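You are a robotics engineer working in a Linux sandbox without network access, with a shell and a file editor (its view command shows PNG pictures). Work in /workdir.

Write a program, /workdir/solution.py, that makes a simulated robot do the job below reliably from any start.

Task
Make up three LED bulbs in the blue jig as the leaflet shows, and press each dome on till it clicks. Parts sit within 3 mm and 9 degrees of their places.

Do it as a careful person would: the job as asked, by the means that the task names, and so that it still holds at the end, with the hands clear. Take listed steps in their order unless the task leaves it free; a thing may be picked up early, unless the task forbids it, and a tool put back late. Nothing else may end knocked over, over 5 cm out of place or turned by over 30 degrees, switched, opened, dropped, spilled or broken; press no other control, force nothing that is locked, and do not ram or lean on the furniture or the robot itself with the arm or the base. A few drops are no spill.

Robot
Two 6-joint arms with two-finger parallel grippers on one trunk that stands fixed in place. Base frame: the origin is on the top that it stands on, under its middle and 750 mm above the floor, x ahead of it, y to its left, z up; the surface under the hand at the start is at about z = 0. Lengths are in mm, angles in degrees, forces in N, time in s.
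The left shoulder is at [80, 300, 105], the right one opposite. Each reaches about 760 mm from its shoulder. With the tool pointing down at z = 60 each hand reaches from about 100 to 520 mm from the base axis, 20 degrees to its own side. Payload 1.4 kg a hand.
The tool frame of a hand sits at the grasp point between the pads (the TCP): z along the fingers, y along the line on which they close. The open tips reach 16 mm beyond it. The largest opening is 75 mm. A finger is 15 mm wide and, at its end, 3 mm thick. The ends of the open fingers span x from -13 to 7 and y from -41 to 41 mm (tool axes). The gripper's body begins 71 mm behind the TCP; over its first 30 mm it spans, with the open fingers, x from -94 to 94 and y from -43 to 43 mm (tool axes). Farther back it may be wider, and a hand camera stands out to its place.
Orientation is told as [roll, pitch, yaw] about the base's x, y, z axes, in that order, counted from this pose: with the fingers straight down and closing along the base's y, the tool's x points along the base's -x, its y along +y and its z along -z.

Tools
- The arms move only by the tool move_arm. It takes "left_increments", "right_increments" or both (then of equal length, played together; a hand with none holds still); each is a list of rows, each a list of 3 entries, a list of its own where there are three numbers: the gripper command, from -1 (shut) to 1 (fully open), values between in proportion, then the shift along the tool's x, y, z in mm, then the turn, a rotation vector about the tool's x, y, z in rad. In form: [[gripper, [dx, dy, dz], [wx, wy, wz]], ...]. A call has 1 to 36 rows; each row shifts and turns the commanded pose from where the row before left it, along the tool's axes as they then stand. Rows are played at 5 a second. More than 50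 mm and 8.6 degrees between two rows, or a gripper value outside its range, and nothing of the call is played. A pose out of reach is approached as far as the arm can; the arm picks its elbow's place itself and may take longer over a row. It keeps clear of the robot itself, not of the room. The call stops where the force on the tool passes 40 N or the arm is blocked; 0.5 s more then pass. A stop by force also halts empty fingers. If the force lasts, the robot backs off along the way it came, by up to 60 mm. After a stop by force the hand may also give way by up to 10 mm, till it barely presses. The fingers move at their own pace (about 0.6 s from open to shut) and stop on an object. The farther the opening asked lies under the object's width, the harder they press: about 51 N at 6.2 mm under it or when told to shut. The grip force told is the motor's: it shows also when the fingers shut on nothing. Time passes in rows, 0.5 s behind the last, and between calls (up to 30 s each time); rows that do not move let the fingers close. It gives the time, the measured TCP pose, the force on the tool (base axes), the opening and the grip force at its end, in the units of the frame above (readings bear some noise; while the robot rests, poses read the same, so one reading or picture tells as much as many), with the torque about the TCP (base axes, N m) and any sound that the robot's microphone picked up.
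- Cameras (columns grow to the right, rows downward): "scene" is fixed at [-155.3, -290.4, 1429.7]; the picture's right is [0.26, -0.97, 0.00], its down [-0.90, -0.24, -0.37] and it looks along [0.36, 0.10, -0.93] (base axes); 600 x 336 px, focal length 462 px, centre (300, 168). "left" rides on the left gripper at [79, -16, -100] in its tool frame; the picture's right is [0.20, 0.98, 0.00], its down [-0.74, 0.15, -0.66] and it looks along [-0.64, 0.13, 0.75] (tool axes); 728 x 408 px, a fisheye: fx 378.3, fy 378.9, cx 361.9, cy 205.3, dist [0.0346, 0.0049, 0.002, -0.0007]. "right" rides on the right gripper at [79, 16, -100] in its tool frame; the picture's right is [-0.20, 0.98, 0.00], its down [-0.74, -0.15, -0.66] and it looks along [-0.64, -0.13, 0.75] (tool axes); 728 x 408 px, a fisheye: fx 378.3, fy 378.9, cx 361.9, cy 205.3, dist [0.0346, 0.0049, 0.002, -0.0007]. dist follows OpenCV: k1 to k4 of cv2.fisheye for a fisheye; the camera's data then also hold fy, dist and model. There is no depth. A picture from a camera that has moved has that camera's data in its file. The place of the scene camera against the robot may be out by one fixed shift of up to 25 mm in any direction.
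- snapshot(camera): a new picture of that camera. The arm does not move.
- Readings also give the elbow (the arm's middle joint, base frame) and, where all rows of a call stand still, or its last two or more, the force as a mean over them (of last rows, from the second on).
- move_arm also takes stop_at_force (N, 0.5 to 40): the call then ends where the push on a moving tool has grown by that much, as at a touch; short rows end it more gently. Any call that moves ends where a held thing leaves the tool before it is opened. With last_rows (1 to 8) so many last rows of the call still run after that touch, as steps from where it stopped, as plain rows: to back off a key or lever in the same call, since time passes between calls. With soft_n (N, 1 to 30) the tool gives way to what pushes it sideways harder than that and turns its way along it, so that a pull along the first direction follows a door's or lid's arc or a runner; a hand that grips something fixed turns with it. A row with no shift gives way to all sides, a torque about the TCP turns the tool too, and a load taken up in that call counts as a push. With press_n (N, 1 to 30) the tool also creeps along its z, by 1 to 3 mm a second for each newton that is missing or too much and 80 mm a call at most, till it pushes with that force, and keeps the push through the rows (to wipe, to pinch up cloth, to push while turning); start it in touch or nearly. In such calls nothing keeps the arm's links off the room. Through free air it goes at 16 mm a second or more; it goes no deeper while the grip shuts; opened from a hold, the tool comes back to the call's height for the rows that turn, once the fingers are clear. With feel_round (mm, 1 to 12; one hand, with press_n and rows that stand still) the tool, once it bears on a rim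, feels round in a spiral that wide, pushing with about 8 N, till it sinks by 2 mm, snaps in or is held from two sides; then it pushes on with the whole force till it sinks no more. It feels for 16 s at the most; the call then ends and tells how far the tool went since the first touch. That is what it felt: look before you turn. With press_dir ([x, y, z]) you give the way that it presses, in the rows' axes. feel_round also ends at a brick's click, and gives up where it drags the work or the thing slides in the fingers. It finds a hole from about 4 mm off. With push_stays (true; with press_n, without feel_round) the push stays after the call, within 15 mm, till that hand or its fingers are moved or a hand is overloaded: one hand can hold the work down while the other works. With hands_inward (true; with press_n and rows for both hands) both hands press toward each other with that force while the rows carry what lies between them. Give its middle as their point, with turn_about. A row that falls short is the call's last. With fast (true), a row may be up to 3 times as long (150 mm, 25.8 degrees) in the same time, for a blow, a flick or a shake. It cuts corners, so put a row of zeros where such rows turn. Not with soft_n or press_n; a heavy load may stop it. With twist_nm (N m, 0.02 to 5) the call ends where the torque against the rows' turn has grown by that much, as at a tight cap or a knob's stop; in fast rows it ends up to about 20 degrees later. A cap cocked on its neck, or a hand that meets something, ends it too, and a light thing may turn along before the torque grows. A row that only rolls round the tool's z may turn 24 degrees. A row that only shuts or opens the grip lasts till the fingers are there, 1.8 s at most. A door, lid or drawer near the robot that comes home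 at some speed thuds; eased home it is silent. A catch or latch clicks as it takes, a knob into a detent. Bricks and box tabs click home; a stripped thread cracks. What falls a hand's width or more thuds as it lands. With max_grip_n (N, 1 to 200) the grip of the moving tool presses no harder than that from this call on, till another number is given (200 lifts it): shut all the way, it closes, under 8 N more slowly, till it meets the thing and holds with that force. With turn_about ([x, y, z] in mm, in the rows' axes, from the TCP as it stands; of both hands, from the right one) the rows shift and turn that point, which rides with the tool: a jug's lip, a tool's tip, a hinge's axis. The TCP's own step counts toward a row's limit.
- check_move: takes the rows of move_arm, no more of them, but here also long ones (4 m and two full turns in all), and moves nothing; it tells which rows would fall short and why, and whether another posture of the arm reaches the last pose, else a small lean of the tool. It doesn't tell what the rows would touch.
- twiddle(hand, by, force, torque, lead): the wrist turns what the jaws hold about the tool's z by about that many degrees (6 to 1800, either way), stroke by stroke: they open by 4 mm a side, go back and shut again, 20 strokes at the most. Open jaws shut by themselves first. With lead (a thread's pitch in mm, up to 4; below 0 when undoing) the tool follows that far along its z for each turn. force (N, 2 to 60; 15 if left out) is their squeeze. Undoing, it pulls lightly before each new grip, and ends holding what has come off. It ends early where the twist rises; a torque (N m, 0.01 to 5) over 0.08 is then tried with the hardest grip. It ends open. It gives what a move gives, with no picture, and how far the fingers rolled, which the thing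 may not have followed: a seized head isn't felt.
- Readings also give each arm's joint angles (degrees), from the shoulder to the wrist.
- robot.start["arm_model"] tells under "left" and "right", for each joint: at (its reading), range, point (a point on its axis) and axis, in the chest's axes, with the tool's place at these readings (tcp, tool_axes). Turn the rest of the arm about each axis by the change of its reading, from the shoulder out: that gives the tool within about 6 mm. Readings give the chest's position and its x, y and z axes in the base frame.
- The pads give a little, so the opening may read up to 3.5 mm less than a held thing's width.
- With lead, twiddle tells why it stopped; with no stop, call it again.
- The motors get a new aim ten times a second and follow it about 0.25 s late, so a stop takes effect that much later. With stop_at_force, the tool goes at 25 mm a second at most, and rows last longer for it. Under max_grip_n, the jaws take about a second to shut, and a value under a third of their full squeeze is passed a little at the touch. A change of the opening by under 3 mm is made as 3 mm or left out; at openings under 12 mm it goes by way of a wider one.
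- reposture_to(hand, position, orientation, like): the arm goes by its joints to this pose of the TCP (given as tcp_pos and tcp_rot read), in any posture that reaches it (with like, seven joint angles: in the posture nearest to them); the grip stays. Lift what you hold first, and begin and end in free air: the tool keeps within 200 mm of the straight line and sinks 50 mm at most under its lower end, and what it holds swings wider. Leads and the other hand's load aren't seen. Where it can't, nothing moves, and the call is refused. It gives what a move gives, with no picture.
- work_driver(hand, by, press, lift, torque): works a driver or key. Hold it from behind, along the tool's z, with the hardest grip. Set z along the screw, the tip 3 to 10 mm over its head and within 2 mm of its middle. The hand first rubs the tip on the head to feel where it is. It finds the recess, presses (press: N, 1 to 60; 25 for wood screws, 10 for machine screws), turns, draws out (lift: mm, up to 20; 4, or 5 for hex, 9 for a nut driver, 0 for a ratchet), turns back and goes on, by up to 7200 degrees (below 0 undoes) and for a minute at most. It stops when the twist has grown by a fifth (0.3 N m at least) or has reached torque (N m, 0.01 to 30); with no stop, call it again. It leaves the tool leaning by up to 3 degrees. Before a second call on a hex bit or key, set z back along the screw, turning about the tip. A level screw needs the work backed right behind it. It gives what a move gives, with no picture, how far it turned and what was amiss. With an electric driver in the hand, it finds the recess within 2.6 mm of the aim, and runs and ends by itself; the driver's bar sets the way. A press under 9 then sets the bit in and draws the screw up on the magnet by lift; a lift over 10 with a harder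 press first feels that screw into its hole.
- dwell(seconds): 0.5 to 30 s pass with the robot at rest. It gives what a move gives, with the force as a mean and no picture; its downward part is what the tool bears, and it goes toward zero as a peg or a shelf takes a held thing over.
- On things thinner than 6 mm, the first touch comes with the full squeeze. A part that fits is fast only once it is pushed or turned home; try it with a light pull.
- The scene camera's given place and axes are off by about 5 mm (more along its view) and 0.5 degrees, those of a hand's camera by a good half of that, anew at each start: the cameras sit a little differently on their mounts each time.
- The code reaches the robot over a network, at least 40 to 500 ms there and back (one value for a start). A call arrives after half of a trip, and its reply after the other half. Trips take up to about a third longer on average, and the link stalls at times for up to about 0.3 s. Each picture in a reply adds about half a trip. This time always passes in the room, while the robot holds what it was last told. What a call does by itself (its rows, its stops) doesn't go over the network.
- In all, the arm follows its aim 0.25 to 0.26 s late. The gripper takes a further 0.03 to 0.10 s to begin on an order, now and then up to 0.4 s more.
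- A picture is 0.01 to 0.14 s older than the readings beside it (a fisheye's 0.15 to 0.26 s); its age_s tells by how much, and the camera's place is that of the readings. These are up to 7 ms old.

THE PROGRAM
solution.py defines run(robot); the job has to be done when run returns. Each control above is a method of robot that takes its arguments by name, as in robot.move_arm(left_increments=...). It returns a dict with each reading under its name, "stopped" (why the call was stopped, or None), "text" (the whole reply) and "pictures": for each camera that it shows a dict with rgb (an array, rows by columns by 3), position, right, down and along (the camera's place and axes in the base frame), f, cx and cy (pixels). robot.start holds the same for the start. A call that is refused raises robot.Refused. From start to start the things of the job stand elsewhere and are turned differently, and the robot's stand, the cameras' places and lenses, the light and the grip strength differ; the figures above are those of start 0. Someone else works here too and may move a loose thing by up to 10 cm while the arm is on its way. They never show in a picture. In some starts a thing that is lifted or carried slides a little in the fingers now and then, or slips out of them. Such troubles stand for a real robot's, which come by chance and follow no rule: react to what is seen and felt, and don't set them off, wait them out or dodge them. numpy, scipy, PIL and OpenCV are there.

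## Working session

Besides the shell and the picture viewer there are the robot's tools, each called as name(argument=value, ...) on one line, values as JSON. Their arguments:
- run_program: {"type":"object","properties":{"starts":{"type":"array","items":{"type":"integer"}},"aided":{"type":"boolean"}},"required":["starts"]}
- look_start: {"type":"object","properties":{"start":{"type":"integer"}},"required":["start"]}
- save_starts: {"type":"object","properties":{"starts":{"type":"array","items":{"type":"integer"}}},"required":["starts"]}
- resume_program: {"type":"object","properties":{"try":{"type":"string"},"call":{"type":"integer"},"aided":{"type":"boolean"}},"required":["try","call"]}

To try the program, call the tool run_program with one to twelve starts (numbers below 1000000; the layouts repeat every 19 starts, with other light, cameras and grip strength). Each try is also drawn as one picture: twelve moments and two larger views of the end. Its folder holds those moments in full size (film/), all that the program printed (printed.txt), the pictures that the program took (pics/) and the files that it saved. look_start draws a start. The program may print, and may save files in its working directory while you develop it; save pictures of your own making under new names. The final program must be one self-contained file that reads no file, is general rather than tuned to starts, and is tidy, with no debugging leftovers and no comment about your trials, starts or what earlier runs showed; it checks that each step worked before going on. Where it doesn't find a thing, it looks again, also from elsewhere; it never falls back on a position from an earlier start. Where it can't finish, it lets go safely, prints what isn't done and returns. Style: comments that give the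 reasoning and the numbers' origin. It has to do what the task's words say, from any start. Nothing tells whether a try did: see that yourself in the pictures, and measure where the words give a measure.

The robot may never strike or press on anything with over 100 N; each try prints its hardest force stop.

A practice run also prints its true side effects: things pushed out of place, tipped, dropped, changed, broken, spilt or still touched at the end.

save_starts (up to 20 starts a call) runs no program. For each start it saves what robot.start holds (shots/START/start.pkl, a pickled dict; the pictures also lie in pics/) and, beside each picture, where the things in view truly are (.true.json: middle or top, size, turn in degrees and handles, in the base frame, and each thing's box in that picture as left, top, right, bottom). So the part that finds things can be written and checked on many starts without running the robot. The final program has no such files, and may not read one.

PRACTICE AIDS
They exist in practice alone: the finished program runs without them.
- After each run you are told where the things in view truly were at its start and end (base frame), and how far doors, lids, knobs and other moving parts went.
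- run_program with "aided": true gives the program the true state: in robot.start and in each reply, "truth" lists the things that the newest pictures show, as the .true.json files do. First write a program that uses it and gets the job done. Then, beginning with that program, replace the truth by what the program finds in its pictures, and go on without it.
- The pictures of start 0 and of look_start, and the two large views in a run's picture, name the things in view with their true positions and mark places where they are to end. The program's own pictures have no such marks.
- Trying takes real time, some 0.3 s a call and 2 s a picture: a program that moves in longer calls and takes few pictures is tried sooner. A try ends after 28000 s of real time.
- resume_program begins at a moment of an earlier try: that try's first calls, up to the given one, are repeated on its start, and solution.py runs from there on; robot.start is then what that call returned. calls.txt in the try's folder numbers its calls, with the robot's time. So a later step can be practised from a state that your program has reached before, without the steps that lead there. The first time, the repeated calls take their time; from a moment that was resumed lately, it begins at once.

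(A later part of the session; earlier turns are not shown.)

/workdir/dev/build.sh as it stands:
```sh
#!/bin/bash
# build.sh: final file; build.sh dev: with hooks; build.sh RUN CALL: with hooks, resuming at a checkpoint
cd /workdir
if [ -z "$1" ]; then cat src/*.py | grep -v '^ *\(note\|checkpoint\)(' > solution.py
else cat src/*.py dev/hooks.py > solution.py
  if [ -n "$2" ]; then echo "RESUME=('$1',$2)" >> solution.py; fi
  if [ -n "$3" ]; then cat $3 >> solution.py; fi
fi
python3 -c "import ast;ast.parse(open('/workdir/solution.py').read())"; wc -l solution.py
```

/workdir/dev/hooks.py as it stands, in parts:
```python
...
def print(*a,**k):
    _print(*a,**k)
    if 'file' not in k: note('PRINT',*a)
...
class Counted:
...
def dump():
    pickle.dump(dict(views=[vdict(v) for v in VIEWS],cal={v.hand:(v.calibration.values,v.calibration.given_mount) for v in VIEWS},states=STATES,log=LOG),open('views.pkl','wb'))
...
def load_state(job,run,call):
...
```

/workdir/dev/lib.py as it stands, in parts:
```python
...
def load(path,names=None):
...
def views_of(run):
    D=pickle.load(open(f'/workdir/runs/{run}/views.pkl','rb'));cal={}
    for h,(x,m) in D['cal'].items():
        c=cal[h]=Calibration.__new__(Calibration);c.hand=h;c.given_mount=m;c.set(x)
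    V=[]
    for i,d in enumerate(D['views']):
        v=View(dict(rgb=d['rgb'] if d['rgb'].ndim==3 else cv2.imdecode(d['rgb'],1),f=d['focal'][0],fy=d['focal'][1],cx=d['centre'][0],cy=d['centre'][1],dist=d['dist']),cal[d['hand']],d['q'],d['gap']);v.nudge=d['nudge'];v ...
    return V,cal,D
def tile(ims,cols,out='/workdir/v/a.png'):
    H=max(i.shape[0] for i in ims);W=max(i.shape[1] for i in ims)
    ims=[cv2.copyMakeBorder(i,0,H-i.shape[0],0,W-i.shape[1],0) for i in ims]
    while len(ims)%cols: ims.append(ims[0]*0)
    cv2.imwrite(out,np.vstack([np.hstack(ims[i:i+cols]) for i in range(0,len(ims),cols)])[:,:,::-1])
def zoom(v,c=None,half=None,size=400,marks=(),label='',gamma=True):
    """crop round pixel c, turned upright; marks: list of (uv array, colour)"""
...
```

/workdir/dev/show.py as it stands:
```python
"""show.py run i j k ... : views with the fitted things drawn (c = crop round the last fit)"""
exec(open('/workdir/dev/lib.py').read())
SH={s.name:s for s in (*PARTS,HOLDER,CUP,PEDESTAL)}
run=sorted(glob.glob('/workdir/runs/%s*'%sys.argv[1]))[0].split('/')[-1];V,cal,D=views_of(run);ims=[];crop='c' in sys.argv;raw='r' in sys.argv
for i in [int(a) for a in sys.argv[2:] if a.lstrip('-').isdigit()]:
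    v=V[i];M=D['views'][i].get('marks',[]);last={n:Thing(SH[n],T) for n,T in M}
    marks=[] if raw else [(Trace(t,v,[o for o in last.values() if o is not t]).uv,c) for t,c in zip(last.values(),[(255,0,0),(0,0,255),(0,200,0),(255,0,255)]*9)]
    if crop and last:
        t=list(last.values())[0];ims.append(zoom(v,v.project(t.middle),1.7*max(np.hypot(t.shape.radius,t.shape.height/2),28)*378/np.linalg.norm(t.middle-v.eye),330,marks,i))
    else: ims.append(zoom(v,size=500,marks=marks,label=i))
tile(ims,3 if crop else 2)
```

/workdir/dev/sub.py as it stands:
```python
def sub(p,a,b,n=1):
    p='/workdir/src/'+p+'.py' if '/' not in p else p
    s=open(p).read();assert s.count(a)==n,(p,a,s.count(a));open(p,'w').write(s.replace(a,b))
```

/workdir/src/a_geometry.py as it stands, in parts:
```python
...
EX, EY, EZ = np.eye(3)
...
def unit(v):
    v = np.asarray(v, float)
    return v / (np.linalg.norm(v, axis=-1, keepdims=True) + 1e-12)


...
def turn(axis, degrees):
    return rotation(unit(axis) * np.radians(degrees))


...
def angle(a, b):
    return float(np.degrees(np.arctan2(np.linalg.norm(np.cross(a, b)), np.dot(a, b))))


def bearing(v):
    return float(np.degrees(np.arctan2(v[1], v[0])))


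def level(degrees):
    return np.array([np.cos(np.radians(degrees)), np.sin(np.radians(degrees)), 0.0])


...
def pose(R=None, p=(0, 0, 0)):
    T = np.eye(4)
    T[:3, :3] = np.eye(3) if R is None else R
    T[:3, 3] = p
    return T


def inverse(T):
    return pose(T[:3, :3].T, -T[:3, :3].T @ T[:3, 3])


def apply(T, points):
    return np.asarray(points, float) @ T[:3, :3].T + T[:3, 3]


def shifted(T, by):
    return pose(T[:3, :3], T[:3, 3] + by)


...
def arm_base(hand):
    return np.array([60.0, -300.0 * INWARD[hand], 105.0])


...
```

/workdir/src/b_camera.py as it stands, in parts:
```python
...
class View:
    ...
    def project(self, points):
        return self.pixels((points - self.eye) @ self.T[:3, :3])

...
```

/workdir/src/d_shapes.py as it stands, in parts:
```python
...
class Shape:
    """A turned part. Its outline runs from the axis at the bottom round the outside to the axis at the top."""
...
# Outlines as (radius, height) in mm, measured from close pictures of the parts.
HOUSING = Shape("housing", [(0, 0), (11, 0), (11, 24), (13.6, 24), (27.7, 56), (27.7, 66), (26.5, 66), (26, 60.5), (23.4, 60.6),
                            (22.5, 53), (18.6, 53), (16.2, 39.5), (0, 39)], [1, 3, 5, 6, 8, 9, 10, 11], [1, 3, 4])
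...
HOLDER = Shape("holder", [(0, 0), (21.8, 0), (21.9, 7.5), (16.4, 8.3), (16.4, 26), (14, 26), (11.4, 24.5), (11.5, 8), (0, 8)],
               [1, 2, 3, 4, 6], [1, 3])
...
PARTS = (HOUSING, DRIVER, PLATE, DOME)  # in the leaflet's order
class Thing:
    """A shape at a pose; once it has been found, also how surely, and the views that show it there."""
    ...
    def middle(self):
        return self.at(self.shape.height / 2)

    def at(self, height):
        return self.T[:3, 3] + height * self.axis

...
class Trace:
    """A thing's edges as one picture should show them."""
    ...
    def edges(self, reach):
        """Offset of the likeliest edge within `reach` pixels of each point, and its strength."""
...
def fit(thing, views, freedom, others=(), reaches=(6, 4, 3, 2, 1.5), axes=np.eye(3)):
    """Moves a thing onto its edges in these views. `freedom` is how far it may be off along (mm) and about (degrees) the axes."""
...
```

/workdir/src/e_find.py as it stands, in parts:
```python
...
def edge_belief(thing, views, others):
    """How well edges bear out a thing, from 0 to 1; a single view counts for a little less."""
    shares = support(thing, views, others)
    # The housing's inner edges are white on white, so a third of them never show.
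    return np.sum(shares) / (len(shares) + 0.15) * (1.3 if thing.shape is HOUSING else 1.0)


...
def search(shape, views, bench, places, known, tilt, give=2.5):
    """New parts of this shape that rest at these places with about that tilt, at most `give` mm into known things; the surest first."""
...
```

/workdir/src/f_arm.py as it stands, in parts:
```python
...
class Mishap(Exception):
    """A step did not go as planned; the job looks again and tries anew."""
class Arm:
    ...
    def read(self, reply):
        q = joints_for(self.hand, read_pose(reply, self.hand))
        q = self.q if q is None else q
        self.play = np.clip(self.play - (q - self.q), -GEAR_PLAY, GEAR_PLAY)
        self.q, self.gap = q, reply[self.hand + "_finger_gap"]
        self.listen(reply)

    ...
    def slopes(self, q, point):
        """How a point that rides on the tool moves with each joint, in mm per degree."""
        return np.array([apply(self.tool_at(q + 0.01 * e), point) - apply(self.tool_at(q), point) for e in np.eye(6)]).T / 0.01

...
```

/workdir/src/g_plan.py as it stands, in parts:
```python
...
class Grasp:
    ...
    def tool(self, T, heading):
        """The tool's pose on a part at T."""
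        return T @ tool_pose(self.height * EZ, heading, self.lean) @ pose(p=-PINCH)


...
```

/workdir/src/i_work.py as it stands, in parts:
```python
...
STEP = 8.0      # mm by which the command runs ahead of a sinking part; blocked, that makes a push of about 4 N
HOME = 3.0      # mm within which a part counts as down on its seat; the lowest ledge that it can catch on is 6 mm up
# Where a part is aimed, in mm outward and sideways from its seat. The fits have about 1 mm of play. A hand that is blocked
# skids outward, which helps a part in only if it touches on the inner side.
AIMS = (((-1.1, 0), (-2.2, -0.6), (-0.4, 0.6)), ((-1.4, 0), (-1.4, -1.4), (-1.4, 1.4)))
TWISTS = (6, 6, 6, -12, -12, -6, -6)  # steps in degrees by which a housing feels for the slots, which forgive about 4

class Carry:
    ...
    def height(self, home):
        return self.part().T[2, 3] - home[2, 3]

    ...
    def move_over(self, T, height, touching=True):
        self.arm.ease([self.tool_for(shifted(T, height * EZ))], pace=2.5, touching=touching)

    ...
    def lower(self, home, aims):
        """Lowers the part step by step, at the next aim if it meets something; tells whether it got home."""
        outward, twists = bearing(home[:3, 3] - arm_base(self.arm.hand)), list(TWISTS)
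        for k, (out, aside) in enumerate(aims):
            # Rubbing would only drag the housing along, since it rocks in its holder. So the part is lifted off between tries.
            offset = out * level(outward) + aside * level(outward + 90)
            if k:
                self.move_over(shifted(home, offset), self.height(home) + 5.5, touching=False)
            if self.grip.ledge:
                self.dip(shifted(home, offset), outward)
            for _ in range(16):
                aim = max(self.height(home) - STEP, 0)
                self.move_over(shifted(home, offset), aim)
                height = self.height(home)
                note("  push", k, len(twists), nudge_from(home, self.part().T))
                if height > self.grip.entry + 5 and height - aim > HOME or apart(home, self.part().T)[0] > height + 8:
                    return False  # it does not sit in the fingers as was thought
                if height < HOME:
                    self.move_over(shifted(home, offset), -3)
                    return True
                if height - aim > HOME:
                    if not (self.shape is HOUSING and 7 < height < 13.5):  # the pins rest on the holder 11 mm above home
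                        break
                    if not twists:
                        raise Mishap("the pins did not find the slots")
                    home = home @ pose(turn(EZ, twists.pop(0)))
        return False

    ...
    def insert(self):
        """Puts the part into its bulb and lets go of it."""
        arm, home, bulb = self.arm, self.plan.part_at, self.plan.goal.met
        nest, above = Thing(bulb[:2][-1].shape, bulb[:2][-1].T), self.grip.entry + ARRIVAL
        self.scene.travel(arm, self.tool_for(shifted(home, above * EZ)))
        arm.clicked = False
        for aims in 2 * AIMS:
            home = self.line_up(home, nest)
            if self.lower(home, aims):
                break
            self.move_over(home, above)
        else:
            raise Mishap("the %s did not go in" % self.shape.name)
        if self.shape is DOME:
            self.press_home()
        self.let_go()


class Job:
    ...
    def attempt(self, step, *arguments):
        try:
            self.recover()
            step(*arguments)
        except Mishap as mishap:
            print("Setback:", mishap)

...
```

```bash
cd /workdir; cat > dev/t46.py <<'E'
exec(open('/workdir/dev/lib.py').read())
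run=sys.argv[1];V,cal,D=views_of(run)
for i in map(int,sys.argv[2:]):
    d=D['views'][i];print('v',i,d['hand'],d['q'].round(1),'nudge',d['nudge'].round(2))
    M=[(n,T) for n,T in d['marks']]
    for n,T in M[:1]+M[-1:]: print('   fit',n,(T[:3,3]+(33 if n=='housing' else 0)*T[:3,2]).round(1),'tilt',round(angle(T[:3,2],EZ),1),'toward',round(bearing(T[:3,2])))
    for t in d['truth'] or []:
        if 'housing' in t['name'] or 'jig' in t['name']: print('   true',{k:v for k,v in t.items() if k not in('box','size','handles')})
E
python3 dev/t46.py 042_start79 27 28 29 30 31; grep "push" runs/042_start79/log.txt | head -17 | cut -c1-100; python3 dev/show.py 042_start79 28 29 30 31
```

```text
v 27 right [ 75.1  37.   57.4  57.5  75.3 -23.8] nudge [ 0.52  0.15 -0.69 -0.36  0.09  0.05]
   fit housing [153.8 213.7  45.5] tilt 0.2 toward 106
   fit housing [153.8 213.7  45.5] tilt 0.2 toward 106
   true {'name': 'bulb housing', 'centre': [158.0, 211.0, 45.0], 'yaw': -121.0, 'tilt': 0, 'foot_top_z': [12.0, 78.0]}
   true {'name': 'bulb housing', 'centre': [174.0, -125.0, 45.0], 'yaw': -150.0, 'tilt': 0, 'foot_top_z': [12.0, 78.0]}
   true {'name': 'bulb housing', 'centre': [198.0, 71.0, 45.0], 'yaw': 26.0, 'tilt': 0, 'foot_top_z': [12.0, 78.0]}
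   true {'name': 'blue bulb jig', 'centre': [264.0, -140.0, 35.0], 'yaw': -90.0, 'tilt': 0, 'foot_top_z': [12.0, 58.0]}
v 28 right [ 30.2 -18.1 116.8  72.8 117.6  71.5] nudge [ 0.   -0.62 -0.06  0.07 -0.03 -0.04]
   fit housing [ 265.7 -228.1  104.2] tilt 0.6 toward -139
   fit holder [ 264.  -231.2   32. ] tilt 0.0 toward -29
   true {'name': 'bulb housing', 'centre': [265.0, -230.0, 105.0], 'yaw': 93.0, 'tilt': 1, 'foot_top_z': [72.0, 139.0]}
   true {'name': 'bulb housing', 'centre': [174.0, -125.0, 45.0], 'yaw': -150.0, 'tilt': 0, 'foot_top_z': [12.0, 78.0]}
   true {'name': 'bulb housing', 'centre': [198.0, 71.0, 45.0], 'yaw': 26.0, 'tilt': 0, 'foot_top_z': [12.0, 78.0]}
   true {'name': 'blue bulb jig', 'centre': [264.0, -140.0, 35.0], 'yaw': -90.0, 'tilt': 0, 'foot_top_z': [12.0, 58.0]}
v 29 right [ 30.1 -18.2 116.3  74.  117.7  71.9] nudge [-0.01  0.06 -0.24  0.05 -0.11 -0.01]
   fit housing [ 262.3 -228.9  106.2] tilt 3.1 toward -45
   fit holder [ 263.9 -230.9   32. ] tilt 0.0 toward -13
   true {'name': 'bulb housing', 'centre': [261.0, -231.0, 108.0], 'yaw': 93.0, 'tilt': 4, 'foot_top_z': [72.0, 144.0]}
   true {'name': 'bulb housing', 'centre': [174.0, -125.0, 45.0], 'yaw': -150.0, 'tilt': 0, 'foot_top_z': [12.0, 78.0]}
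   true {'name': 'bulb housing', 'centre': [198.0, 71.0, 45.0], 'yaw': 26.0, 'tilt': 0, 'foot_top_z': [12.0, 78.0]}
   true {'name': 'blue bulb jig', 'centre': [264.0, -140.0, 35.0], 'yaw': -90.0, 'tilt': 0, 'foot_top_z': [12.0, 58.0]}
v 30 right [ 32.3 -18.7 117.3  73.8 120.9  73.8] nudge [-0.49  0.22 -0.31  0.06 -0.12  0.15]
   fit housing [ 262.6 -229.9  106.3] tilt 2.1 toward -44
   fit holder [ 263.6 -230.7   32. ] tilt 0.0 toward -8
   true {'name': 'bulb housing', 'centre': [261.0, -232.0, 108.0], 'yaw': 93.0, 'tilt': 3, 'foot_top_z': [73.0, 143.0]}
   true {'name': 'bulb housing', 'centre': [174.0, -125.0, 45.0], 'yaw': -150.0, 'tilt': 0, 'foot_top_z': [12.0, 78.0]}
   true {'name': 'bulb housing', 'centre': [198.0, 71.0, 45.0], 'yaw': 26.0, 'tilt': 0, 'foot_top_z': [12.0, 78.0]}
   true {'name': 'blue bulb jig', 'centre': [264.0, -140.0, 35.0], 'yaw': -90.0, 'tilt': 0, 'foot_top_z': [12.0, 58.0]}
v 31 right [ 34.2 -18.4 117.6  74.  123.2  76.4] nudge [ 0.08  0.14 -0.28  0.1  -0.12  0.07]
   fit housing [ 263.1 -228.3  105.7] tilt 3.6 toward -44
   fit holder [ 263.5 -230.4   32. ] tilt 0.0 toward -2
   true {'name': 'bulb housing', 'centre': [262.0, -230.0, 107.0], 'yaw': 93.0, 'tilt': 5, 'foot_top_z': [71.0, 143.0]}
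   true {'name': 'bulb housing', 'centre': [174.0, -125.0, 45.0], 'yaw': -150.0, 'tilt': 0, 'foot_top_z': [12.0, 78.0]}
   true {'name': 'bulb housing', 'centre': [198.0, 71.0, 45.0], 'yaw': 26.0, 'tilt': 0, 'foot_top_z': [12.0, 78.0]}
   true {'name': 'blue bulb jig', 'centre': [264.0, -140.0, 35.0], 'yaw': -90.0, 'tilt': 0, 'foot_top_z': [12.0, 58.0]}
[68 v28]   push 0 7 [-0.39  1.4  16.46  0.33 -0.14  0.33]
[69 v28]   push 0 7 [ 1.72  0.08 15.86  0.03 -1.1   0.47]
[71 v28]   push 1 7 [-0.9  -0.07 16.09  0.38 -0.74  0.17]
[73 v28]   push 2 7 [-0.14  1.78 15.87  0.33 -0.28  0.18]
[77 v29]   push 0 7 [-1.5   0.46 18.19  0.1   0.09  0.14]
[78 v29]   push 0 7 [ 0.28 -0.93 15.98 -0.26 -0.67  0.3 ]
[80 v29]   push 1 7 [-0.49 -1.15 16.01  0.09 -0.17  0.34]
[82 v29]   push 2 7 [-0.16  1.44 16.03  0.08 -0.31  0.  ]
[86 v30]   push 0 7 [-1.49  0.42 18.27  0.13  0.17 -0.14]
[87 v30]   push 0 7 [ 3.22 -1.41 15.92 -0.01 -1.07 -0.04]
[89 v30]   push 1 7 [-1.21 -1.32 16.22  0.08 -0.47  0.33]
[91 v30]   push 2 7 [ 1.49  0.99 15.86  0.08 -0.61  0.09]
[95 v31]   push 0 7 [-0.8   0.05 17.29  0.03 -0.07 -0.06]
[96 v31]   push 0 7 [ 3.16 -2.9  14.06 -0.56 -1.16 -0.02]
[98 v31]   push 1 7 [ 2.39 -1.51 15.68  0.32 -1.02  0.11]
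[100 v31]   push 2 7 [ 0.    1.66 16.12  0.12 -0.44 -0.11]
[101 v31]   push 2 7 [ 2.86 -0.59 15.55 -0.21 -1.36 -0.01]
```

View /workdir/v/a.png

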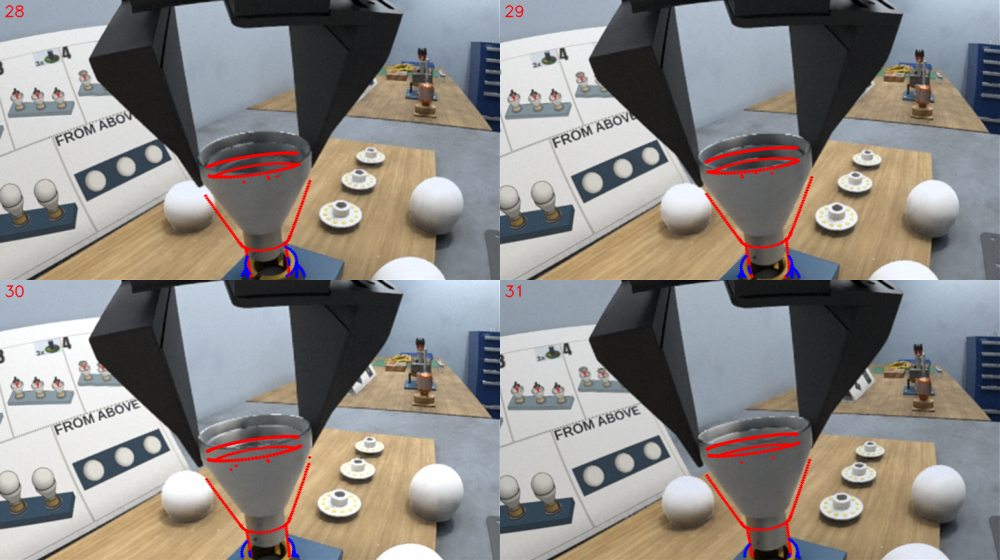

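```bash
cd /workdir; cat > dev/t47.py <<'E'
import re,glob,sys,collections
rows=[]
for f in sorted(sum([glob.glob('/workdir/runs/%s_*/log.txt'%p) for p in sys.argv[1:]],[])):
    cur=None
    for l in open(f):
        m=re.search(r'\[(\d+) v\S+ PLAN (.*?) (left|right) (\S+) lean (\S+) .*-> \[(.*)\]',l)
        if m: cur=dict(run=f.split('/')[-2],call=m.group(1),shape=m.group(2),hand=m.group(3),lean=int(m.group(5)),to=[float(x) for x in m.group(6).split()],rounds=0,push=[],end='?');rows.append(cur)
        elif cur is None: pass
        elif ' nest ' in l: cur['rounds']+=1
        elif '  push' in l:
            k=re.search(r'push (\d) (\d) \[(.*)\]',l);cur['push'].append((cur['rounds'],int(k.group(1)),int(k.group(2)),float(k.group(3).split()[2])))
        elif 'Setback' in l and cur['end']=='?': cur['end']=l.split('Setback:')[1].strip()[:25]
        elif ' inspect ' in l and cur['end']=='?': cur['end']='ok'
rows=[r for r in rows if r['push']]
for s in ('housing','driver board','lamp plate','dome'):
    for lean in (-10,0,10,20,30):
        R=[r for r in rows if r['shape']==s and r['lean']==lean]
        if R: print(s,lean,len(R),dict(collections.Counter('r%da%d%s'%(r['push'][-1][0],r['push'][-1][1],'t'*(r['push'][-1][2]<7)) if r['end']=='ok' else r['end'] for r in R)))
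for r in rows:
    if r['shape']=='housing' and (r['push'][-1][2]<7 or r['rounds']>1 or r['push'][-1][1]): print(r['run'],r['call'],r['hand'],r['lean'],[round(x) for x in r['to'][:2]],r['end'],' '.join('%s%.1f'%('' if i and p[:2]==r['push'][i-1][:2] else '|',p[3])+'t'*(i>0 and p[2]<r['push'][i-1][2]) for i,p in enumerate(r['push'])))
E
python3 dev/t47.py 032 033 034 037 038 040 042
```

```text
housing 10 26 {'r1a0': 26}
housing 20 78 {'r1a0': 72, 'r1a2t': 2, 'r1a1': 1, 'the pins did not find the': 1, 'r1a0t': 1, 'r2a1t': 1}
housing 30 38 {'r1a0t': 2, 'r1a0': 31, 'r1a1': 1, 'r1a3': 1, 'the pins did not find the': 2, 'the housing did not go in': 1}
driver board 0 3 {'r1a0': 3}
driver board 10 18 {'r1a0': 18}
driver board 20 50 {'r1a0': 50}
driver board 30 64 {'r1a0': 64}
lamp plate 10 38 {'r1a0': 32, 'r1a2': 2, 'r1a4': 1, 'r2a1': 1, 'r2a0': 2}
lamp plate 20 95 {'r1a0': 84, 'r1a4': 1, 'r1a1': 5, 'r2a0': 2, 'r1a3': 1, 'the lamp plate did not go': 2}
dome -10 6 {'r1a0': 6}
dome 0 2 {'r1a0': 2}
dome 10 5 {'r1a0': 5}
dome 20 101 {'r1a0': 86, 'r1a2': 9, 'r1a3': 1, 'r2a0': 1, 'r1a5': 2, 'r1a4': 1, 'r1a1': 1}
dome 30 13 {'r1a0': 12, 'r3a0': 1}
032_start23 52 left 30 [323, -93] ok |17.1 12.2 10.5t 11.3t 11.7t 9.7t 2.7t
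032_start36 89 left 20 [255, -89] ok |15.8 11.8 5.6t 3.4 |8.6 8.9t 9.0t 5.1t |10.2 4.1 1.8
034_start28 70 left 20 [319, -42] ok |14.2 7.5 3.3 |3.1 2.4
034_start46 52 left 30 [322, -100] ok |14.6 7.9 3.1 |2.3
037_start39 71 left 20 [259, -92] the pins did not find the |29.4 |30.1 |32.0 |10.9 9.7 9.6t 9.5t 9.3t 9.4t 9.5t 9.5t 9.5t
037_start51 52 left 30 [308, -96] ok |19.3 |20.8 16.7 |24.7 |26.6 19.8 13.9 7.0 1.9
037_start51 134 right 20 [308, -286] ok |16.8 9.2 8.3 -0.2t
040_start77 71 left 20 [259, -92] ok |14.9 10.8 9.2t 9.3t 11.0t 6.9t |10.4 7.1t 7.0t |7.1 6.9t |16.5 9.8 9.2 10.9t 11.1t 11.1t 11.0t 5.0t 3.5 |4.5 0.7
040_start78 88 right 20 [309, -195] ok |16.0 15.6 |15.7 |13.9 9.2 3.8t 1.8
042_start75 70 left 30 [310, -137] the pins did not find the |18.2 11.5 5.9 4.4 |11.3 8.9t 8.9t 10.5t 8.8t 7.7t 8.2t 8.0t
042_start79 57 right 30 [264, -232] the housing did not go in |16.5 15.9 |16.1 |15.9 |18.2 16.0 |16.0 |16.0 |18.3 15.9 |16.2 |15.9 |17.3 14.1 |15.7 |16.1 15.6
042_start80 52 left 30 [323, -93] ok |16.2 11.3 9.2t 11.0t 12.2t 9.1t 2.8t
042_start85 108 left 30 [318, -137] the pins did not find the |17.9 |21.7 16.6 12.9 10.2t 10.9t 11.1t 9.5t 6.6t |10.8 8.0 8.1t 9.6t
```

```bash
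cd /workdir; cat > dev/t48.py <<'E'
exec(open('/workdir/dev/lib.py').read())
SH={s.name:s for s in (*PARTS,HOLDER)};TN={'housing':'bulb housing','driver board':'green driver board','lamp plate':'yellow-dotted lamp plate','dome':'opal dome'}
out={}
for f in sorted(sum([glob.glob('/workdir/runs/%s_*/views.pkl'%p) for p in sys.argv[1:]],[])):
    D=pickle.load(open(f,'rb'));last=None
    for d in D['views']:
        M=d['marks']
        if len(M)<5 or M[-1][0]==M[0][0] or not d['truth'] : continue
        if last==d['call']: continue
        part=Thing(SH[M[0][0]],M[0][1]);nest=M[-1][1][:3,3]
        jig=[t for t in d['truth'] if 'jig' in t['name']]
        P=[np.array(t['centre']) for t in d['truth'] if t['name']==TN[M[0][0]]]
        if not jig or not P: continue
        H=min((np.array(jig[0]['centre'])+[0,y,0] for y in(-95,0,95)),key=lambda h:np.linalg.norm(h[:2]-nest[:2]))
        p=min(P,key=lambda p:np.linalg.norm(p-part.middle))
        e=np.r_[(part.middle-nest)[:2]-(p-H)[:2],part.middle[2]-p[2]]
        if np.linalg.norm(e)>8: continue
        a=bearing(part.middle-d['T'][:3,3]);lean=round(angle(d['T'][:3,2],-EZ)/10)*10
        out.setdefault((M[0][0],lean),[]).append([e@level(a),e@level(a+90),e[2]])
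for k in sorted(out):
    v=np.array(out[k])
    if len(v)>4: print(k,len(v),'mean',v.mean(0).round(2),'sd',v.std(0).round(2),'along range',v[:,0].min().round(1),v[:,0].max().round(1))
E
python3 dev/t48.py 034 037 040 042
```

```text
('dome', 60) 68 mean [-0.25 -0.21  0.36] sd [0.47 0.47 0.45] along range -1.2 1.1
('dome', 70) 13 mean [ 0.22 -0.06  0.32] sd [0.45 0.64 0.57] along range -0.4 1.1
('driver board', 50) 14 mean [ 0.63  0.   -0.66] sd [0.46 0.37 0.29] along range -0.2 1.2
('driver board', 60) 35 mean [ 0.38 -0.12 -0.55] sd [0.45 0.31 0.44] along range -0.7 1.2
('driver board', 70) 44 mean [ 0.07 -0.1  -0.46] sd [0.59 0.47 0.42] along range -1.8 1.2
('housing', 50) 16 mean [ 0.62  0.05 -0.5 ] sd [0.5  0.34 0.85] along range -0.1 2.1
('housing', 60) 56 mean [ 1.27  0.06 -0.52] sd [0.53 0.3  0.72] along range 0.3 3.9
('housing', 70) 30 mean [ 1.59 -0.05 -0.7 ] sd [0.52 0.31 0.52] along range 0.5 2.9
('lamp plate', 50) 30 mean [-0.25 -0.1   0.09] sd [0.49 0.38 1.23] along range -1.2 0.7
('lamp plate', 60) 68 mean [-0.54 -0.2  -0.03] sd [0.61 0.44 0.94] along range -2.4 0.6
```

```bash
cd /workdir; cat dev/lib.py | head -30; python3 - <<'E'
import json,glob
for t in json.load(open(sorted(glob.glob('/workdir/shots/0/pics/*left*.true.json'))[0])) if 1 else []:
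    if isinstance(t,dict): print(t['name'],t.get('size'))
E
cat > dev/t49.py <<'E'
"""collect held-housing views with approximately true poses"""
exec(open('/workdir/dev/lib.py').read())
out=[]
for f in sorted(sum([glob.glob('/workdir/runs/%s_*/views.pkl'%p) for p in ('037','040','042')],[])):
    V,cal,D=views_of(f.split('/')[-2])
    for v,d in zip(V,D['views']):
        M=d['marks']
        if len(M)<5 or M[0][0]!='housing' or M[-1][0]!='holder' or not d['truth'] : continue
        part=Thing(HOUSING,M[0][1]);nest=M[-1][1][:3,3]
        jig=[t for t in d['truth'] if 'jig' in t['name']];P=[np.array(t['centre']) for t in d['truth'] if t['name']=='bulb housing']
        if not jig or not P: continue
        H=min((np.array(jig[0]['centre'])+[0,y,0] for y in(-95,0,95)),key=lambda h:np.linalg.norm(h[:2]-nest[:2]))
        p=min(P,key=lambda p:np.linalg.norm(p-part.middle));e=np.r_[(part.middle-nest)[:2]-(p-H)[:2],part.middle[2]-p[2]]
        if np.linalg.norm(e)<5: out.append((v,part.T,e))
pickle.dump(out,open('/tmp/held.pkl','wb'));print(len(out))
E
python3 dev/t49.py
```

```text
import glob,pickle,sys,time
for _f in sorted(glob.glob('/workdir/src/*.py')): exec(compile(open(_f).read(),_f,'exec'))
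note=lambda *a:print(*a);checkpoint=lambda j:None
np.set_printoptions(precision=2,suppress=True,linewidth=200)
PLAY=np.array([.15,.02,.03,.04,.04,.04])
def load(path,names=None):
    import re,os
    L=pickle.load(open(path,'rb'));st=pickle.load(open('/workdir/shots/%d/start.pkl'%int(re.search(r'start(\d+)',path).group(1)),'rb'))
    cal={h:Calibration(h,st) for h in HANDS};V=[];prev={}
    for e in L:
        h=e['cam'];q=(joints_for(h,read_pose(e['read'],h))+joints_for(h,camera_pose(e['pic'])@inverse(cal[h].given_mount)))/2
        q0,p0=prev.get(h,(q,0));p=np.clip(p0-(q-q0),-PLAY,PLAY);prev[h]=(q,p)
        if names and e['name'] not in names: continue
        v=View(e['pic'],cal[h],q+p,e['read'][h+'_finger_gap']);v.name=e['name'];v.truth=e['truth'];V.append(v)
    return V,cal
def loadcal(run,names=None):
    V,cal=load(f'/workdir/runs/{run}/log.pkl');c,N=pickle.load(open(f'/workdir/runs/{run}/cal.pkl','rb'))
    for h in HANDS: cal[h].set(c[h])
    for v,n in zip(V,N): v.nudge=n;v.place()
    return [v for v in V if not names or v.name in names],cal
def alltruth(V):
    out={}
    for v in V:
        for t in v.truth or []: out[(t['name'],tuple(t['centre']))]=t
    return list(out.values())
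def mosaic(V,z=12,f=lambda v:v.rgb,res=1.):
    xs,ys=np.meshgrid(np.arange(600,100,-res),np.arange(560,-720,-res),indexing='ij');G=np.stack([xs,ys,0*xs+z],-1);S=[]
    for v in V:
        uv=v.project(G);im=sample(f(v).astype(np.float32),uv);ok=v.inside(uv)&(np.linalg.norm(G-v.eye,axis=-1)<400)&(sample(v.rgb,uv).max(-1)>70);im[~ok]=np.nan;S.append(im)
    import warnings;warnings.simplefilter('ignore')
79
```

```bash
cd /workdir; python3 - <<'E'
import json,glob
d=json.load(open(sorted(glob.glob('/workdir/shots/0/pics/*left*.true.json'))[0]));print(str(d)[:900])
E
cat > dev/t50.py <<'E'
exec(open('/workdir/dev/lib.py').read())
H=pickle.load(open('/tmp/held.pkl','rb'))
mean=np.mean([[e@level(bearing(T[:3,3]-v.eye)),e[2]] for v,T,e in H],0);print(mean)
O=HOUSING.outline;groups={};ims=[]
for v,T,e in H:
    a=bearing(T[:3,3]-v.eye);T=shifted(T,-mean[0]*level(a)-mean[1]*EZ)
    for kind,ks in(('ring',HOUSING.rings),('wall',HOUSING.walls)):
        for k in ks:
            import copy;S=copy.copy(HOUSING);S.rings=[k] if kind=='ring' else [];S.walls=[k] if kind=='wall' else []
            try: tr=Trace(Thing(S,T),v,())
            except ValueError: continue
            if len(tr.uv)<3: continue
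            off,s=tr.edges(3);loc=apply(inverse(T),tr.points);rad=unit(loc*[1,1,0])@T[:3,:3].T
            J=np.c_[np.sum(tr.slopes[:,:3]*rad,1),tr.slopes[:,:3]@T[:3,2]]
            near=(rad@(v.eye-T[:3,3])>0)
            groups.setdefault((kind,k),[]).append(np.c_[J,off,s,near])
    if len(ims)<4 and angle(v.T[:3,2],-EZ)>55: ims.append(zoom(v,v.project(T[:3,3]+36*T[:3,2]),125,500,[(Trace(Thing(HOUSING,T),v,()).uv,(255,0,0))],0))
for g,L in groups.items():
    L=np.vstack(L);w=L[:,3]>0.45
    if w.sum()<20: print(g,O[g[1]],len(L),'few');continue
    A=L[w];cols=[0] if g[0]=='wall' else [0,1]
    x=np.linalg.lstsq(A[:,cols],A[:,2],rcond=None)[0];print(g,O[g[1]],len(L),'strong %.2f'%w.mean(),'dr,dz',x,'rms',np.std(A[:,2]-A[:,cols]@x).round(2),'near',A[:,4].mean().round(2))
tile(ims,2)
E
python3 dev/t50.py
```

```text
{'time_s': 0.0, 'things': [{'name': 'bulb housing', 'centre': [219.0, 10.0, 45.0], 'size': [56.0, 56.0, 66.0], 'yaw': -36.0, 'tilt': 0, 'foot_top_z': [12.0, 78.0]}, {'name': 'green driver board', 'centre': [485.0, 31.0, 26.0], 'size': [31.0, 31.0, 27.0], 'yaw': -47.0, 'tilt': 0, 'foot_top_z': [12.0, 39.0], 'box': [26, 149, 64, 190]}, {'name': 'yellow-dotted lamp plate', 'centre': [304.0, -400.0, 26.0], 'size': [44.0, 42.0, 12.0], 'yaw': -90.0, 'tilt': 0, 'foot_top_z': [20.0, 32.0]}, {'name': 'bulb housing', 'centre': [484.0, 147.0, 45.0], 'size': [56.0, 56.0, 66.0], 'yaw': 123.0, 'tilt': 0, 'foot_top_z': [12.0, 78.0], 'box': [81, 166, 173, 272]}, {'name': 'green driver board', 'centre': [244.0, -104.0, 26.0], 'size': [31.0, 31.0, 27.0], 'yaw': -107.0, 'tilt': 0, 'foot_top_z': [12.0, 39.0]}, {'name': 'yellow-dotted lamp plate', 'centre': [304.0, -475.0, 26.0], 'size': [44.0, 42.0, 12.0], 
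[ 1.23 -0.53]
('ring', 1) [11.  0.] 1783 strong 0.91 dr,dz [-0.35  1.09] rms 1.0 near 0.97
('ring', 3) [13.6 24. ] 1623 strong 0.93 dr,dz [-0.31  0.06] rms 0.5 near 1.0
('ring', 5) [27.7 66. ] 5257 strong 0.91 dr,dz [-0.39 -0.06] rms 0.97 near 0.39
('ring', 6) [26.5 66. ] 5345 strong 0.96 dr,dz [0.09 0.27] rms 1.14 near 0.43
('ring', 8) [23.4 60.6] 4103 strong 0.81 dr,dz [-0.08  0.03] rms 1.03 near 0.18
('ring', 9) [22.5 53. ] 3512 strong 0.46 dr,dz [0.11 0.15] rms 0.75 near 0.04
('ring', 10) [18.6 53. ] 3357 strong 0.67 dr,dz [-0.02  0.26] rms 0.71 near 0.12
('wall', 1) [11.  0.] 1736 strong 0.87 dr,dz [-0.17] rms 0.64 near 1.0
('wall', 3) [13.6 24. ] 3469 strong 0.98 dr,dz [-0.37] rms 0.49 near 1.0
('ring', 11) [16.2 39.5] 1338 strong 0.38 dr,dz [0.09 0.26] rms 1.27 near 0.0
```

View /workdir/v/a.png

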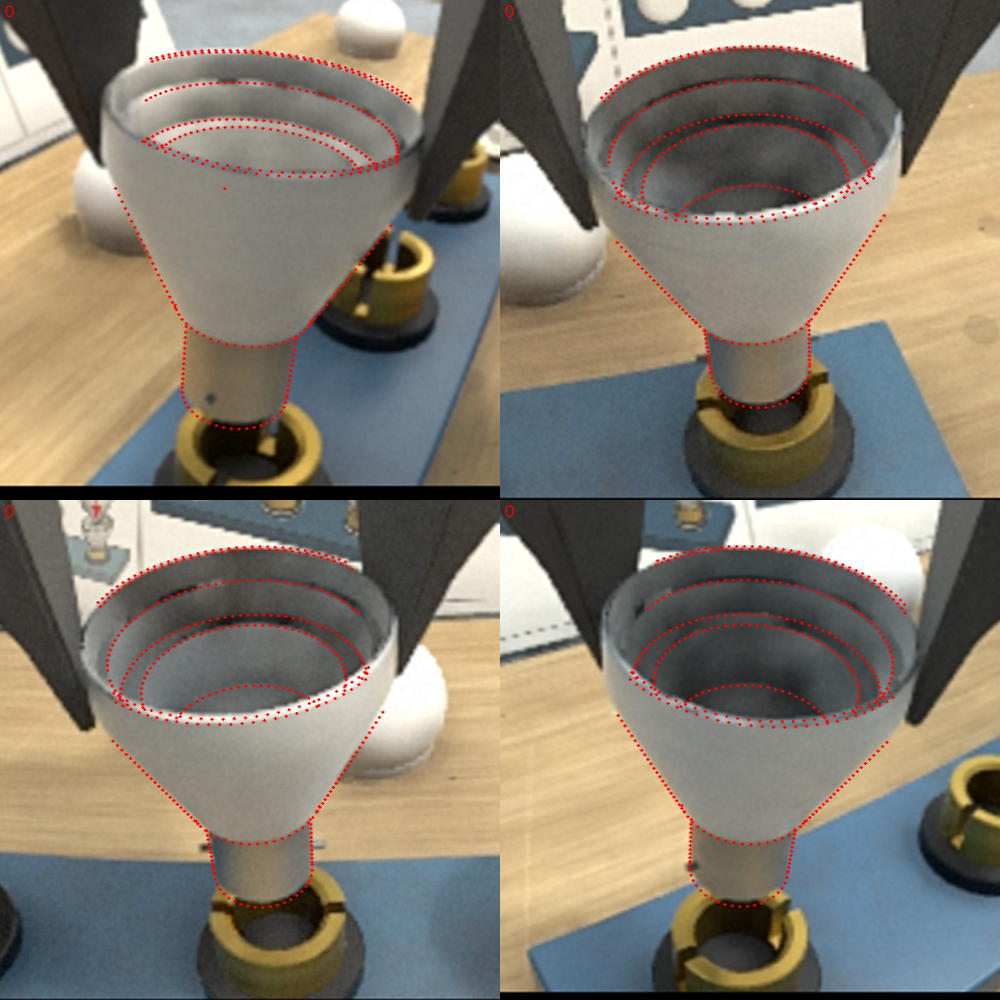

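```bash
cd /workdir; cat > dev/t51.py <<'E'
exec(open('/workdir/dev/lib.py').read())
H=pickle.load(open('/tmp/held.pkl','rb'))
def variant(**k):
    O=HOUSING.outline.copy()
    for i,p in k.items(): O[int(i[1:])]=p
    return Shape('housing',O,HOUSING.rings,HOUSING.walls)
for name,S in (('old',HOUSING),('a',variant(p1=(10.8,1),p2=(10.9,24),p3=(13.3,24),p4=(27.3,56),p5=(27.5,66))),
   ('b',variant(p1=(10.8,1.1),p2=(10.9,24),p3=(13.3,24),p4=(27.2,56),p5=(27.4,66),p6=(26.5,66.1),p9=(22.6,53.1),p10=(18.6,53.2))),
   ('c',variant(p1=(10.8,1),p2=(10.9,24),p3=(13.3,24),p4=(27.5,56.5),p5=(27.5,66)))):
  for free in ([0.6,0.4,0.6,0.3,0.8,0.3],[2.5,0.5,2.5,0.3,6,0.3]):
    E=[];B=[]
    for v,T,e in H:
        a=bearing(T[:3,3]-v.eye);T0=shifted(T,-e*.5-.5*(1.23*level(a)-.53*EZ));t=Thing(S,T0)
        fit(t,[v],free,(),(4,3,2,1.5),v.calibration.tool(v.q)[:3,:3]);d=t.middle-Thing(S,T).middle+e;c=d+t.at(0)-t.middle-(Thing(S,T).at(0)-Thing(S,T).middle)
        E.append([d@level(a),d@level(a+90),d[2],c@level(a)]);B.append(edge_belief(t,[v],()))
    print(name,free[0],np.mean(E,0),np.std(E,0),np.mean(B).round(3))
E
python3 dev/t51.py
```

```text
old 0.6 [ 1.03  0.01 -0.38  0.99] [0.53 0.32 0.66 0.51] 0.812
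old 2.5 [ 1.22  0.   -0.52  1.22] [0.59 0.32 0.68 0.57] 0.821
a 0.6 [ 0.13  0.    0.06 -0.03] [0.45 0.32 0.66 0.43] 0.63
a 2.5 [ 0.14  0.    0.05 -0.02] [0.48 0.32 0.68 0.46] 0.63
b 0.6 [ 0.17  0.01 -0.05  0.03] [0.46 0.32 0.67 0.43] 0.64
b 2.5 [ 0.19  0.   -0.05  0.04] [0.5  0.32 0.68 0.46] 0.64
c 0.6 [ 0.12  0.    0.06 -0.03] [0.46 0.32 0.66 0.43] 0.63
c 2.5 [ 0.13  0.    0.06 -0.03] [0.48 0.32 0.68 0.46] 0.63
```

```bash
cd /workdir; python3 - <<'E'
s=open('dev/t51.py').read()
a=s.index("for name,S in");b=s.index("  for free in")
s=s[:a]+"""for name,S in (('d',variant(p1=(10.8,1),p2=(10.9,24),p3=(13.3,24),p4=(27.3,56))),
   ('e',variant(p1=(10.8,1),p2=(10.9,24),p3=(13.3,24),p4=(27.5,56.5),p5=(27.5,66),p6=(26.3,66))),
   ('f',variant(p1=(10.8,1),p2=(10.9,24),p3=(13.3,24),p4=(27.7,57))),
   ('g',variant(p3=(13.3,24),p4=(27.7,57))),('h',variant(p1=(11,1),p3=(13.3,24),p4=(27.7,57)))):
"""+s[b:].replace(",[2.5,0.5,2.5,0.3,6,0.3])",",)")
open('dev/t51.py','w').write(s)
E
python3 dev/t51.py
```

```text
d 0.6 [0.15 0.01 0.04 0.01] [0.46 0.32 0.67 0.45] 0.632
e 0.6 [0.12 0.   0.06 0.07] [0.45 0.32 0.66 0.43] 0.637
f 0.6 [0.13 0.   0.05 0.  ] [0.46 0.32 0.67 0.45] 0.634
g 0.6 [ 0.09  0.01  0.05 -0.05] [0.47 0.31 0.65 0.5 ] 0.601
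h 0.6 [ 0.23  0.01 -0.01  0.14] [0.47 0.31 0.66 0.48] 0.628
```

```bash
cd /workdir; python3 - <<'E'
import sys; sys.path.insert(0,'dev')
from sub import sub
sub('d_shapes','''[(0, 0), (11, 0), (11, 24), (13.6, 24), (27.7, 56), (27.7, 66),''','''[(0, 0), (10.8, 1), (10.9, 24), (13.3, 24), (27.7, 57), (27.7, 66),''')
sub('i_work','''HOME = 3.0      # mm within which a part counts as down on its seat; the lowest ledge that it can catch on is 6 mm up
''','''HOME = 3.0      # mm within which a part counts as down on its seat; the lowest ledge that it can catch on is 6 mm up
PINS_UP = 11.0  # mm above home at which a housing's pins rest on the holder if they miss the slots
''')
sub('i_work','''# skids outward, which helps a part in only if it touches on the inner side.
AIMS = (((-1.1, 0), (-2.2, -0.6), (-0.4, 0.6)), ((-1.4, 0), (-1.4, -1.4), (-1.4, 1.4)))
''','''# skids outward, which helps a part in only if it touches on the inner side. Each round of three aims has a new picture.
AIMS = (((-1.1, 0), (-2.2, -0.6), (-0.4, 0.6)), ((-1.4, 0), (-1.4, -1.4), (-1.4, 1.4)),
        ((-0.5, 0), (1.0, -2.0), (1.0, 2.0)), ((-1.1, 0), (-2.5, -2.0), (-2.5, 2.0)))
''')
sub('i_work','for aims in 2 * AIMS:','for aims in AIMS:')
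sub('i_work','''        outward, twists = bearing(home[:3, 3] - arm_base(self.arm.hand)), list(TWISTS)
''','''        outward, twists, pinned = bearing(home[:3, 3] - arm_base(self.arm.hand)), list(TWISTS), self.shape is HOUSING
''')
sub('i_work','''            for _ in range(16):
                aim = max(self.height(home) - STEP, 0)
''','''            for _ in range(20):
                before = self.height(home)
                aim = max(before - STEP, 0)
''')
sub('i_work','''                if height < HOME:
                    self.move_over(shifted(home, offset), -3)
                    return True
                if height - aim > HOME:
                    if not (self.shape is HOUSING and 7 < height < 13.5):  # the pins rest on the holder 11 mm above home
                        break
                    if not twists:
                        raise Mishap("the pins did not find the slots")
                    home = home @ pose(turn(EZ, twists.pop(0)))
''','''                if height < (PINS_UP / 2 if pinned else HOME):
                    self.move_over(shifted(home, offset), -3)
                    return True
                in_holder = pinned and height < PINS_UP + 3
                if height - aim < HOME or in_holder and before - height > 1.2:  # a cap binds a little in its holder, yet sinks
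                    continue
                if not in_holder or height < PINS_UP - 3.5:
                    break
                if not twists:
                    raise Mishap("the pins did not find the slots")
                home = home @ pose(turn(EZ, twists.pop(0)))
''')
E
cat > dev/e42.py <<'E'

# ---- experiment: one housing only
def run(robot):
    job=Job(Counted(robot));load_state(job,*RESUME)
    try: job.attempt(job.advance,HOUSING)
    finally: dump()
E
dev/build.sh 042_start75 70 dev/e42.py
```

```text
1918 solution.py
```

resume_program(try="042_start75", call=70, aided=true)

```text
start 75: the program ran to its end; ended at 203 s after 20 calls; force stops 0; side effects: none; picture: runs/043_start75/film.png
truly, at the start (base frame, mm): bulb housing middle [454.0, 147.0, 45.0], turned 149.0 degrees; green driver board middle [392.0, -153.0, 26.0], turned -180.0 degrees; yellow-dotted lamp plate middle [304.0, -350.0, 26.0], turned -90.0 degrees; bulb housing middle [229.0, -113.0, 45.0], turned -83.0 degrees; green driver board middle [231.0, -45.0, 26.0], turned 109.0 degrees; yellow-dotted lamp plate middle [304.0, -425.0, 26.0], turned -90.0 degrees; bulb housing middle [241.0, 214.0, 45.0], turned 170.0 degrees; green driver board middle [303.0, 314.0, 19.0], turned 12.0 degrees; yellow-dotted lamp plate middle [304.0, -500.0, 26.0], turned -90.0 degrees; opal dome middle [469.0, -208.0, 35.0], turned 43.0 degrees; opal dome middle [369.0, -599.0, 29.0], turned -159.0 degrees; opal dome middle [465.0, -516.0, 35.0], turned 136.0 degrees; blue bulb jig middle [314.0, -140.0, 35.0], turned -90.0 degrees; bulb job board middle [359.0, -140.0, 19.0], turned -90.0 degrees; new armature middle [219.0, -860.0, 78.0], turned -90.0 degrees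; wooden armature block middle [219.0, -860.0, 12.0], turned -90.0 degrees
truly, at the end (base frame, mm): bulb housing middle [314.0, -140.0, 73.0], turned 89.0 degrees; green driver board middle [392.0, -153.0, 26.0], turned -180.0 degrees; yellow-dotted lamp plate middle [304.0, -350.0, 26.0], turned -90.0 degrees; bulb housing middle [229.0, -113.0, 45.0], turned -83.0 degrees; green driver board middle [231.0, -45.0, 26.0], turned 109.0 degrees; yellow-dotted lamp plate middle [304.0, -425.0, 26.0], turned -90.0 degrees; bulb housing middle [314.0, -45.0, 73.0], turned 88.0 degrees; green driver board middle [303.0, 314.0, 19.0], turned 12.0 degrees; yellow-dotted lamp plate middle [304.0, -500.0, 26.0], turned -90.0 degrees; opal dome middle [469.0, -208.0, 35.0], turned 43.0 degrees; opal dome middle [369.0, -599.0, 29.0], turned -159.0 degrees; opal dome middle [465.0, -516.0, 35.0], turned 136.0 degrees; blue bulb jig middle [314.0, -140.0, 35.0], turned -90.0 degrees; bulb job board middle [359.0, -140.0, 19.0], turned -90.0 degrees; bulb leaflet middle [630.0, -133.0, 133.0], turned -91.0 degrees
```

```bash
cd /workdir; python3 dev/brief.py $(ls runs | tail -1); dev/build.sh 042_start79 52 dev/e42.py
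```

```text
[70 v27] pins -30.02 1.63 
[70 v27] PLAN housing left 4.86 lean 30 h 56.0 [444.2 154.43 45.06] 1.07 -> [310.49 -136.55 40.] 0.0 
    v28 take[-1.68 -0.09 0.46 -0.03 0.93 0.] 0.75 gap54.1 v29 h(-0.2,0.5,0.2,0°|0.82,0.82) n[-0.06 0.24] [0.84] 0(-0.2,0.6,15.1) 0(-0.1,-0.1,5.6) 0(0.3,0.2,0.2) v30 insp 0.77 0.6 0.3
1918 solution.py
```

resume_program(try="042_start79", call=52, aided=true)

```text
start 79: the program ran to its end; ended at 157 s after 23 calls; force stops 0; side effects: none; picture: runs/044_start79/film.png
truly, at the start (base frame, mm): bulb housing middle [158.0, 211.0, 45.0], turned -121.0 degrees; green driver board middle [419.0, -99.0, 26.0], turned 95.0 degrees; yellow-dotted lamp plate middle [254.0, -350.0, 26.0], turned -90.0 degrees; bulb housing middle [174.0, -125.0, 45.0], turned -150.0 degrees; green driver board middle [337.0, 275.0, 26.0], turned -155.0 degrees; yellow-dotted lamp plate middle [254.0, -425.0, 26.0], turned -90.0 degrees; bulb housing middle [198.0, 71.0, 45.0], turned 26.0 degrees; green driver board middle [430.0, 257.0, 26.0], turned -61.0 degrees; yellow-dotted lamp plate middle [254.0, -500.0, 26.0], turned -90.0 degrees; opal dome middle [399.0, -280.0, 35.0], turned 132.0 degrees; opal dome middle [159.0, -385.0, 35.0], turned 65.0 degrees; opal dome middle [175.0, -262.0, 35.0], turned -10.0 degrees; bulb job board middle [309.0, -140.0, 19.0], turned -90.0 degrees; blue bulb jig middle [264.0, -140.0, 35.0], turned -90.0 degrees; bulb leaflet middle [577.0, -145.0, 133.0], turned -91.0 degrees
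truly, at the end (base frame, mm): bulb housing middle [264.0, -235.0, 73.0], turned 90.0 degrees; green driver board middle [419.0, -99.0, 26.0], turned 95.0 degrees; yellow-dotted lamp plate middle [254.0, -350.0, 26.0], turned -90.0 degrees; bulb housing middle [174.0, -125.0, 45.0], turned -150.0 degrees; green driver board middle [337.0, 275.0, 26.0], turned -155.0 degrees; yellow-dotted lamp plate middle [254.0, -425.0, 26.0], turned -90.0 degrees; bulb housing middle [198.0, 71.0, 45.0], turned 26.0 degrees; green driver board middle [430.0, 257.0, 26.0], turned -61.0 degrees; yellow-dotted lamp plate middle [254.0, -500.0, 26.0], turned -90.0 degrees; opal dome middle [399.0, -280.0, 35.0], turned 132.0 degrees; opal dome middle [159.0, -385.0, 35.0], turned 65.0 degrees; opal dome middle [175.0, -262.0, 35.0], turned -10.0 degrees; blue bulb jig middle [264.0, -140.0, 35.0], turned -90.0 degrees; bulb job board middle [309.0, -140.0, 19.0], turned -90.0 degrees; bulb leaflet middle [577.0, -145.0, 133.0], turned -91.0 degrees
```

```bash
cd /workdir; python3 dev/brief.py $(ls runs | tail -1); dev/build.sh 040_start77 71 dev/e42.py; grep CHECKPOINT runs/040_start77/log.txt | head -3;  grep CHECKPOINT runs/042_start85/log.txt | head -3; grep -n "pins\|CHECKP" runs/037_start39/log.txt | head
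```

```text
[52 v24] pins 45.09 0.04 
[55 v25] pins 60.09 0.2 
[57 v26] pins 60.09 0.33 
[57 v26] PLAN housing right 10.79 lean 30 h 56.0 [153.98 214.36 45.57] 0.24 -> [264.03 -231.7 40.] 0.0 
    v27 take[0.1 -1.63 0.23 -0.58 -0.17 0.] 0.73 gap54.5 v28 h(-1.7,0.9,0.9,-1°|0.80,0.81) n[-0.12 0.6] [] 0(0.1,0.8,14.9) 0(-0.3,-0.9,7.5) 0(-0.4,-0.7,0.8) v29 insp 0.73 1.01 0.48
1918 solution.py
[52 v24] CHECKPOINT 52 cpu 56 sim 114.2
[71 v27] CHECKPOINT 71 cpu 57 sim None
[117 v31] CHECKPOINT 117 cpu 62 sim None
[52 v24] CHECKPOINT 52 cpu 27 sim 93.1
[70 v27] CHECKPOINT 70 cpu 28 sim None
[88 v30] CHECKPOINT 88 cpu 30 sim None
3:[52 v24] CHECKPOINT 52 cpu 72 sim 92.1
4:[52 v24] pins -63.02 0.65
16:[71 v27] CHECKPOINT 71 cpu 73 sim None
17:[71 v27] pins 84.16 0.71
39:[98 v29] PRINT Setback: the pins did not find the slots
60:[148 v42] CHECKPOINT 148 cpu 117 sim None
68:[164 v45] CHECKPOINT 164 cpu 125 sim None
71:[171 v48] pins 77.86 0.33
83:[189 v51] CHECKPOINT 189 cpu 132 sim None
91:[204 v54] CHECKPOINT 204 cpu 144 sim None
```

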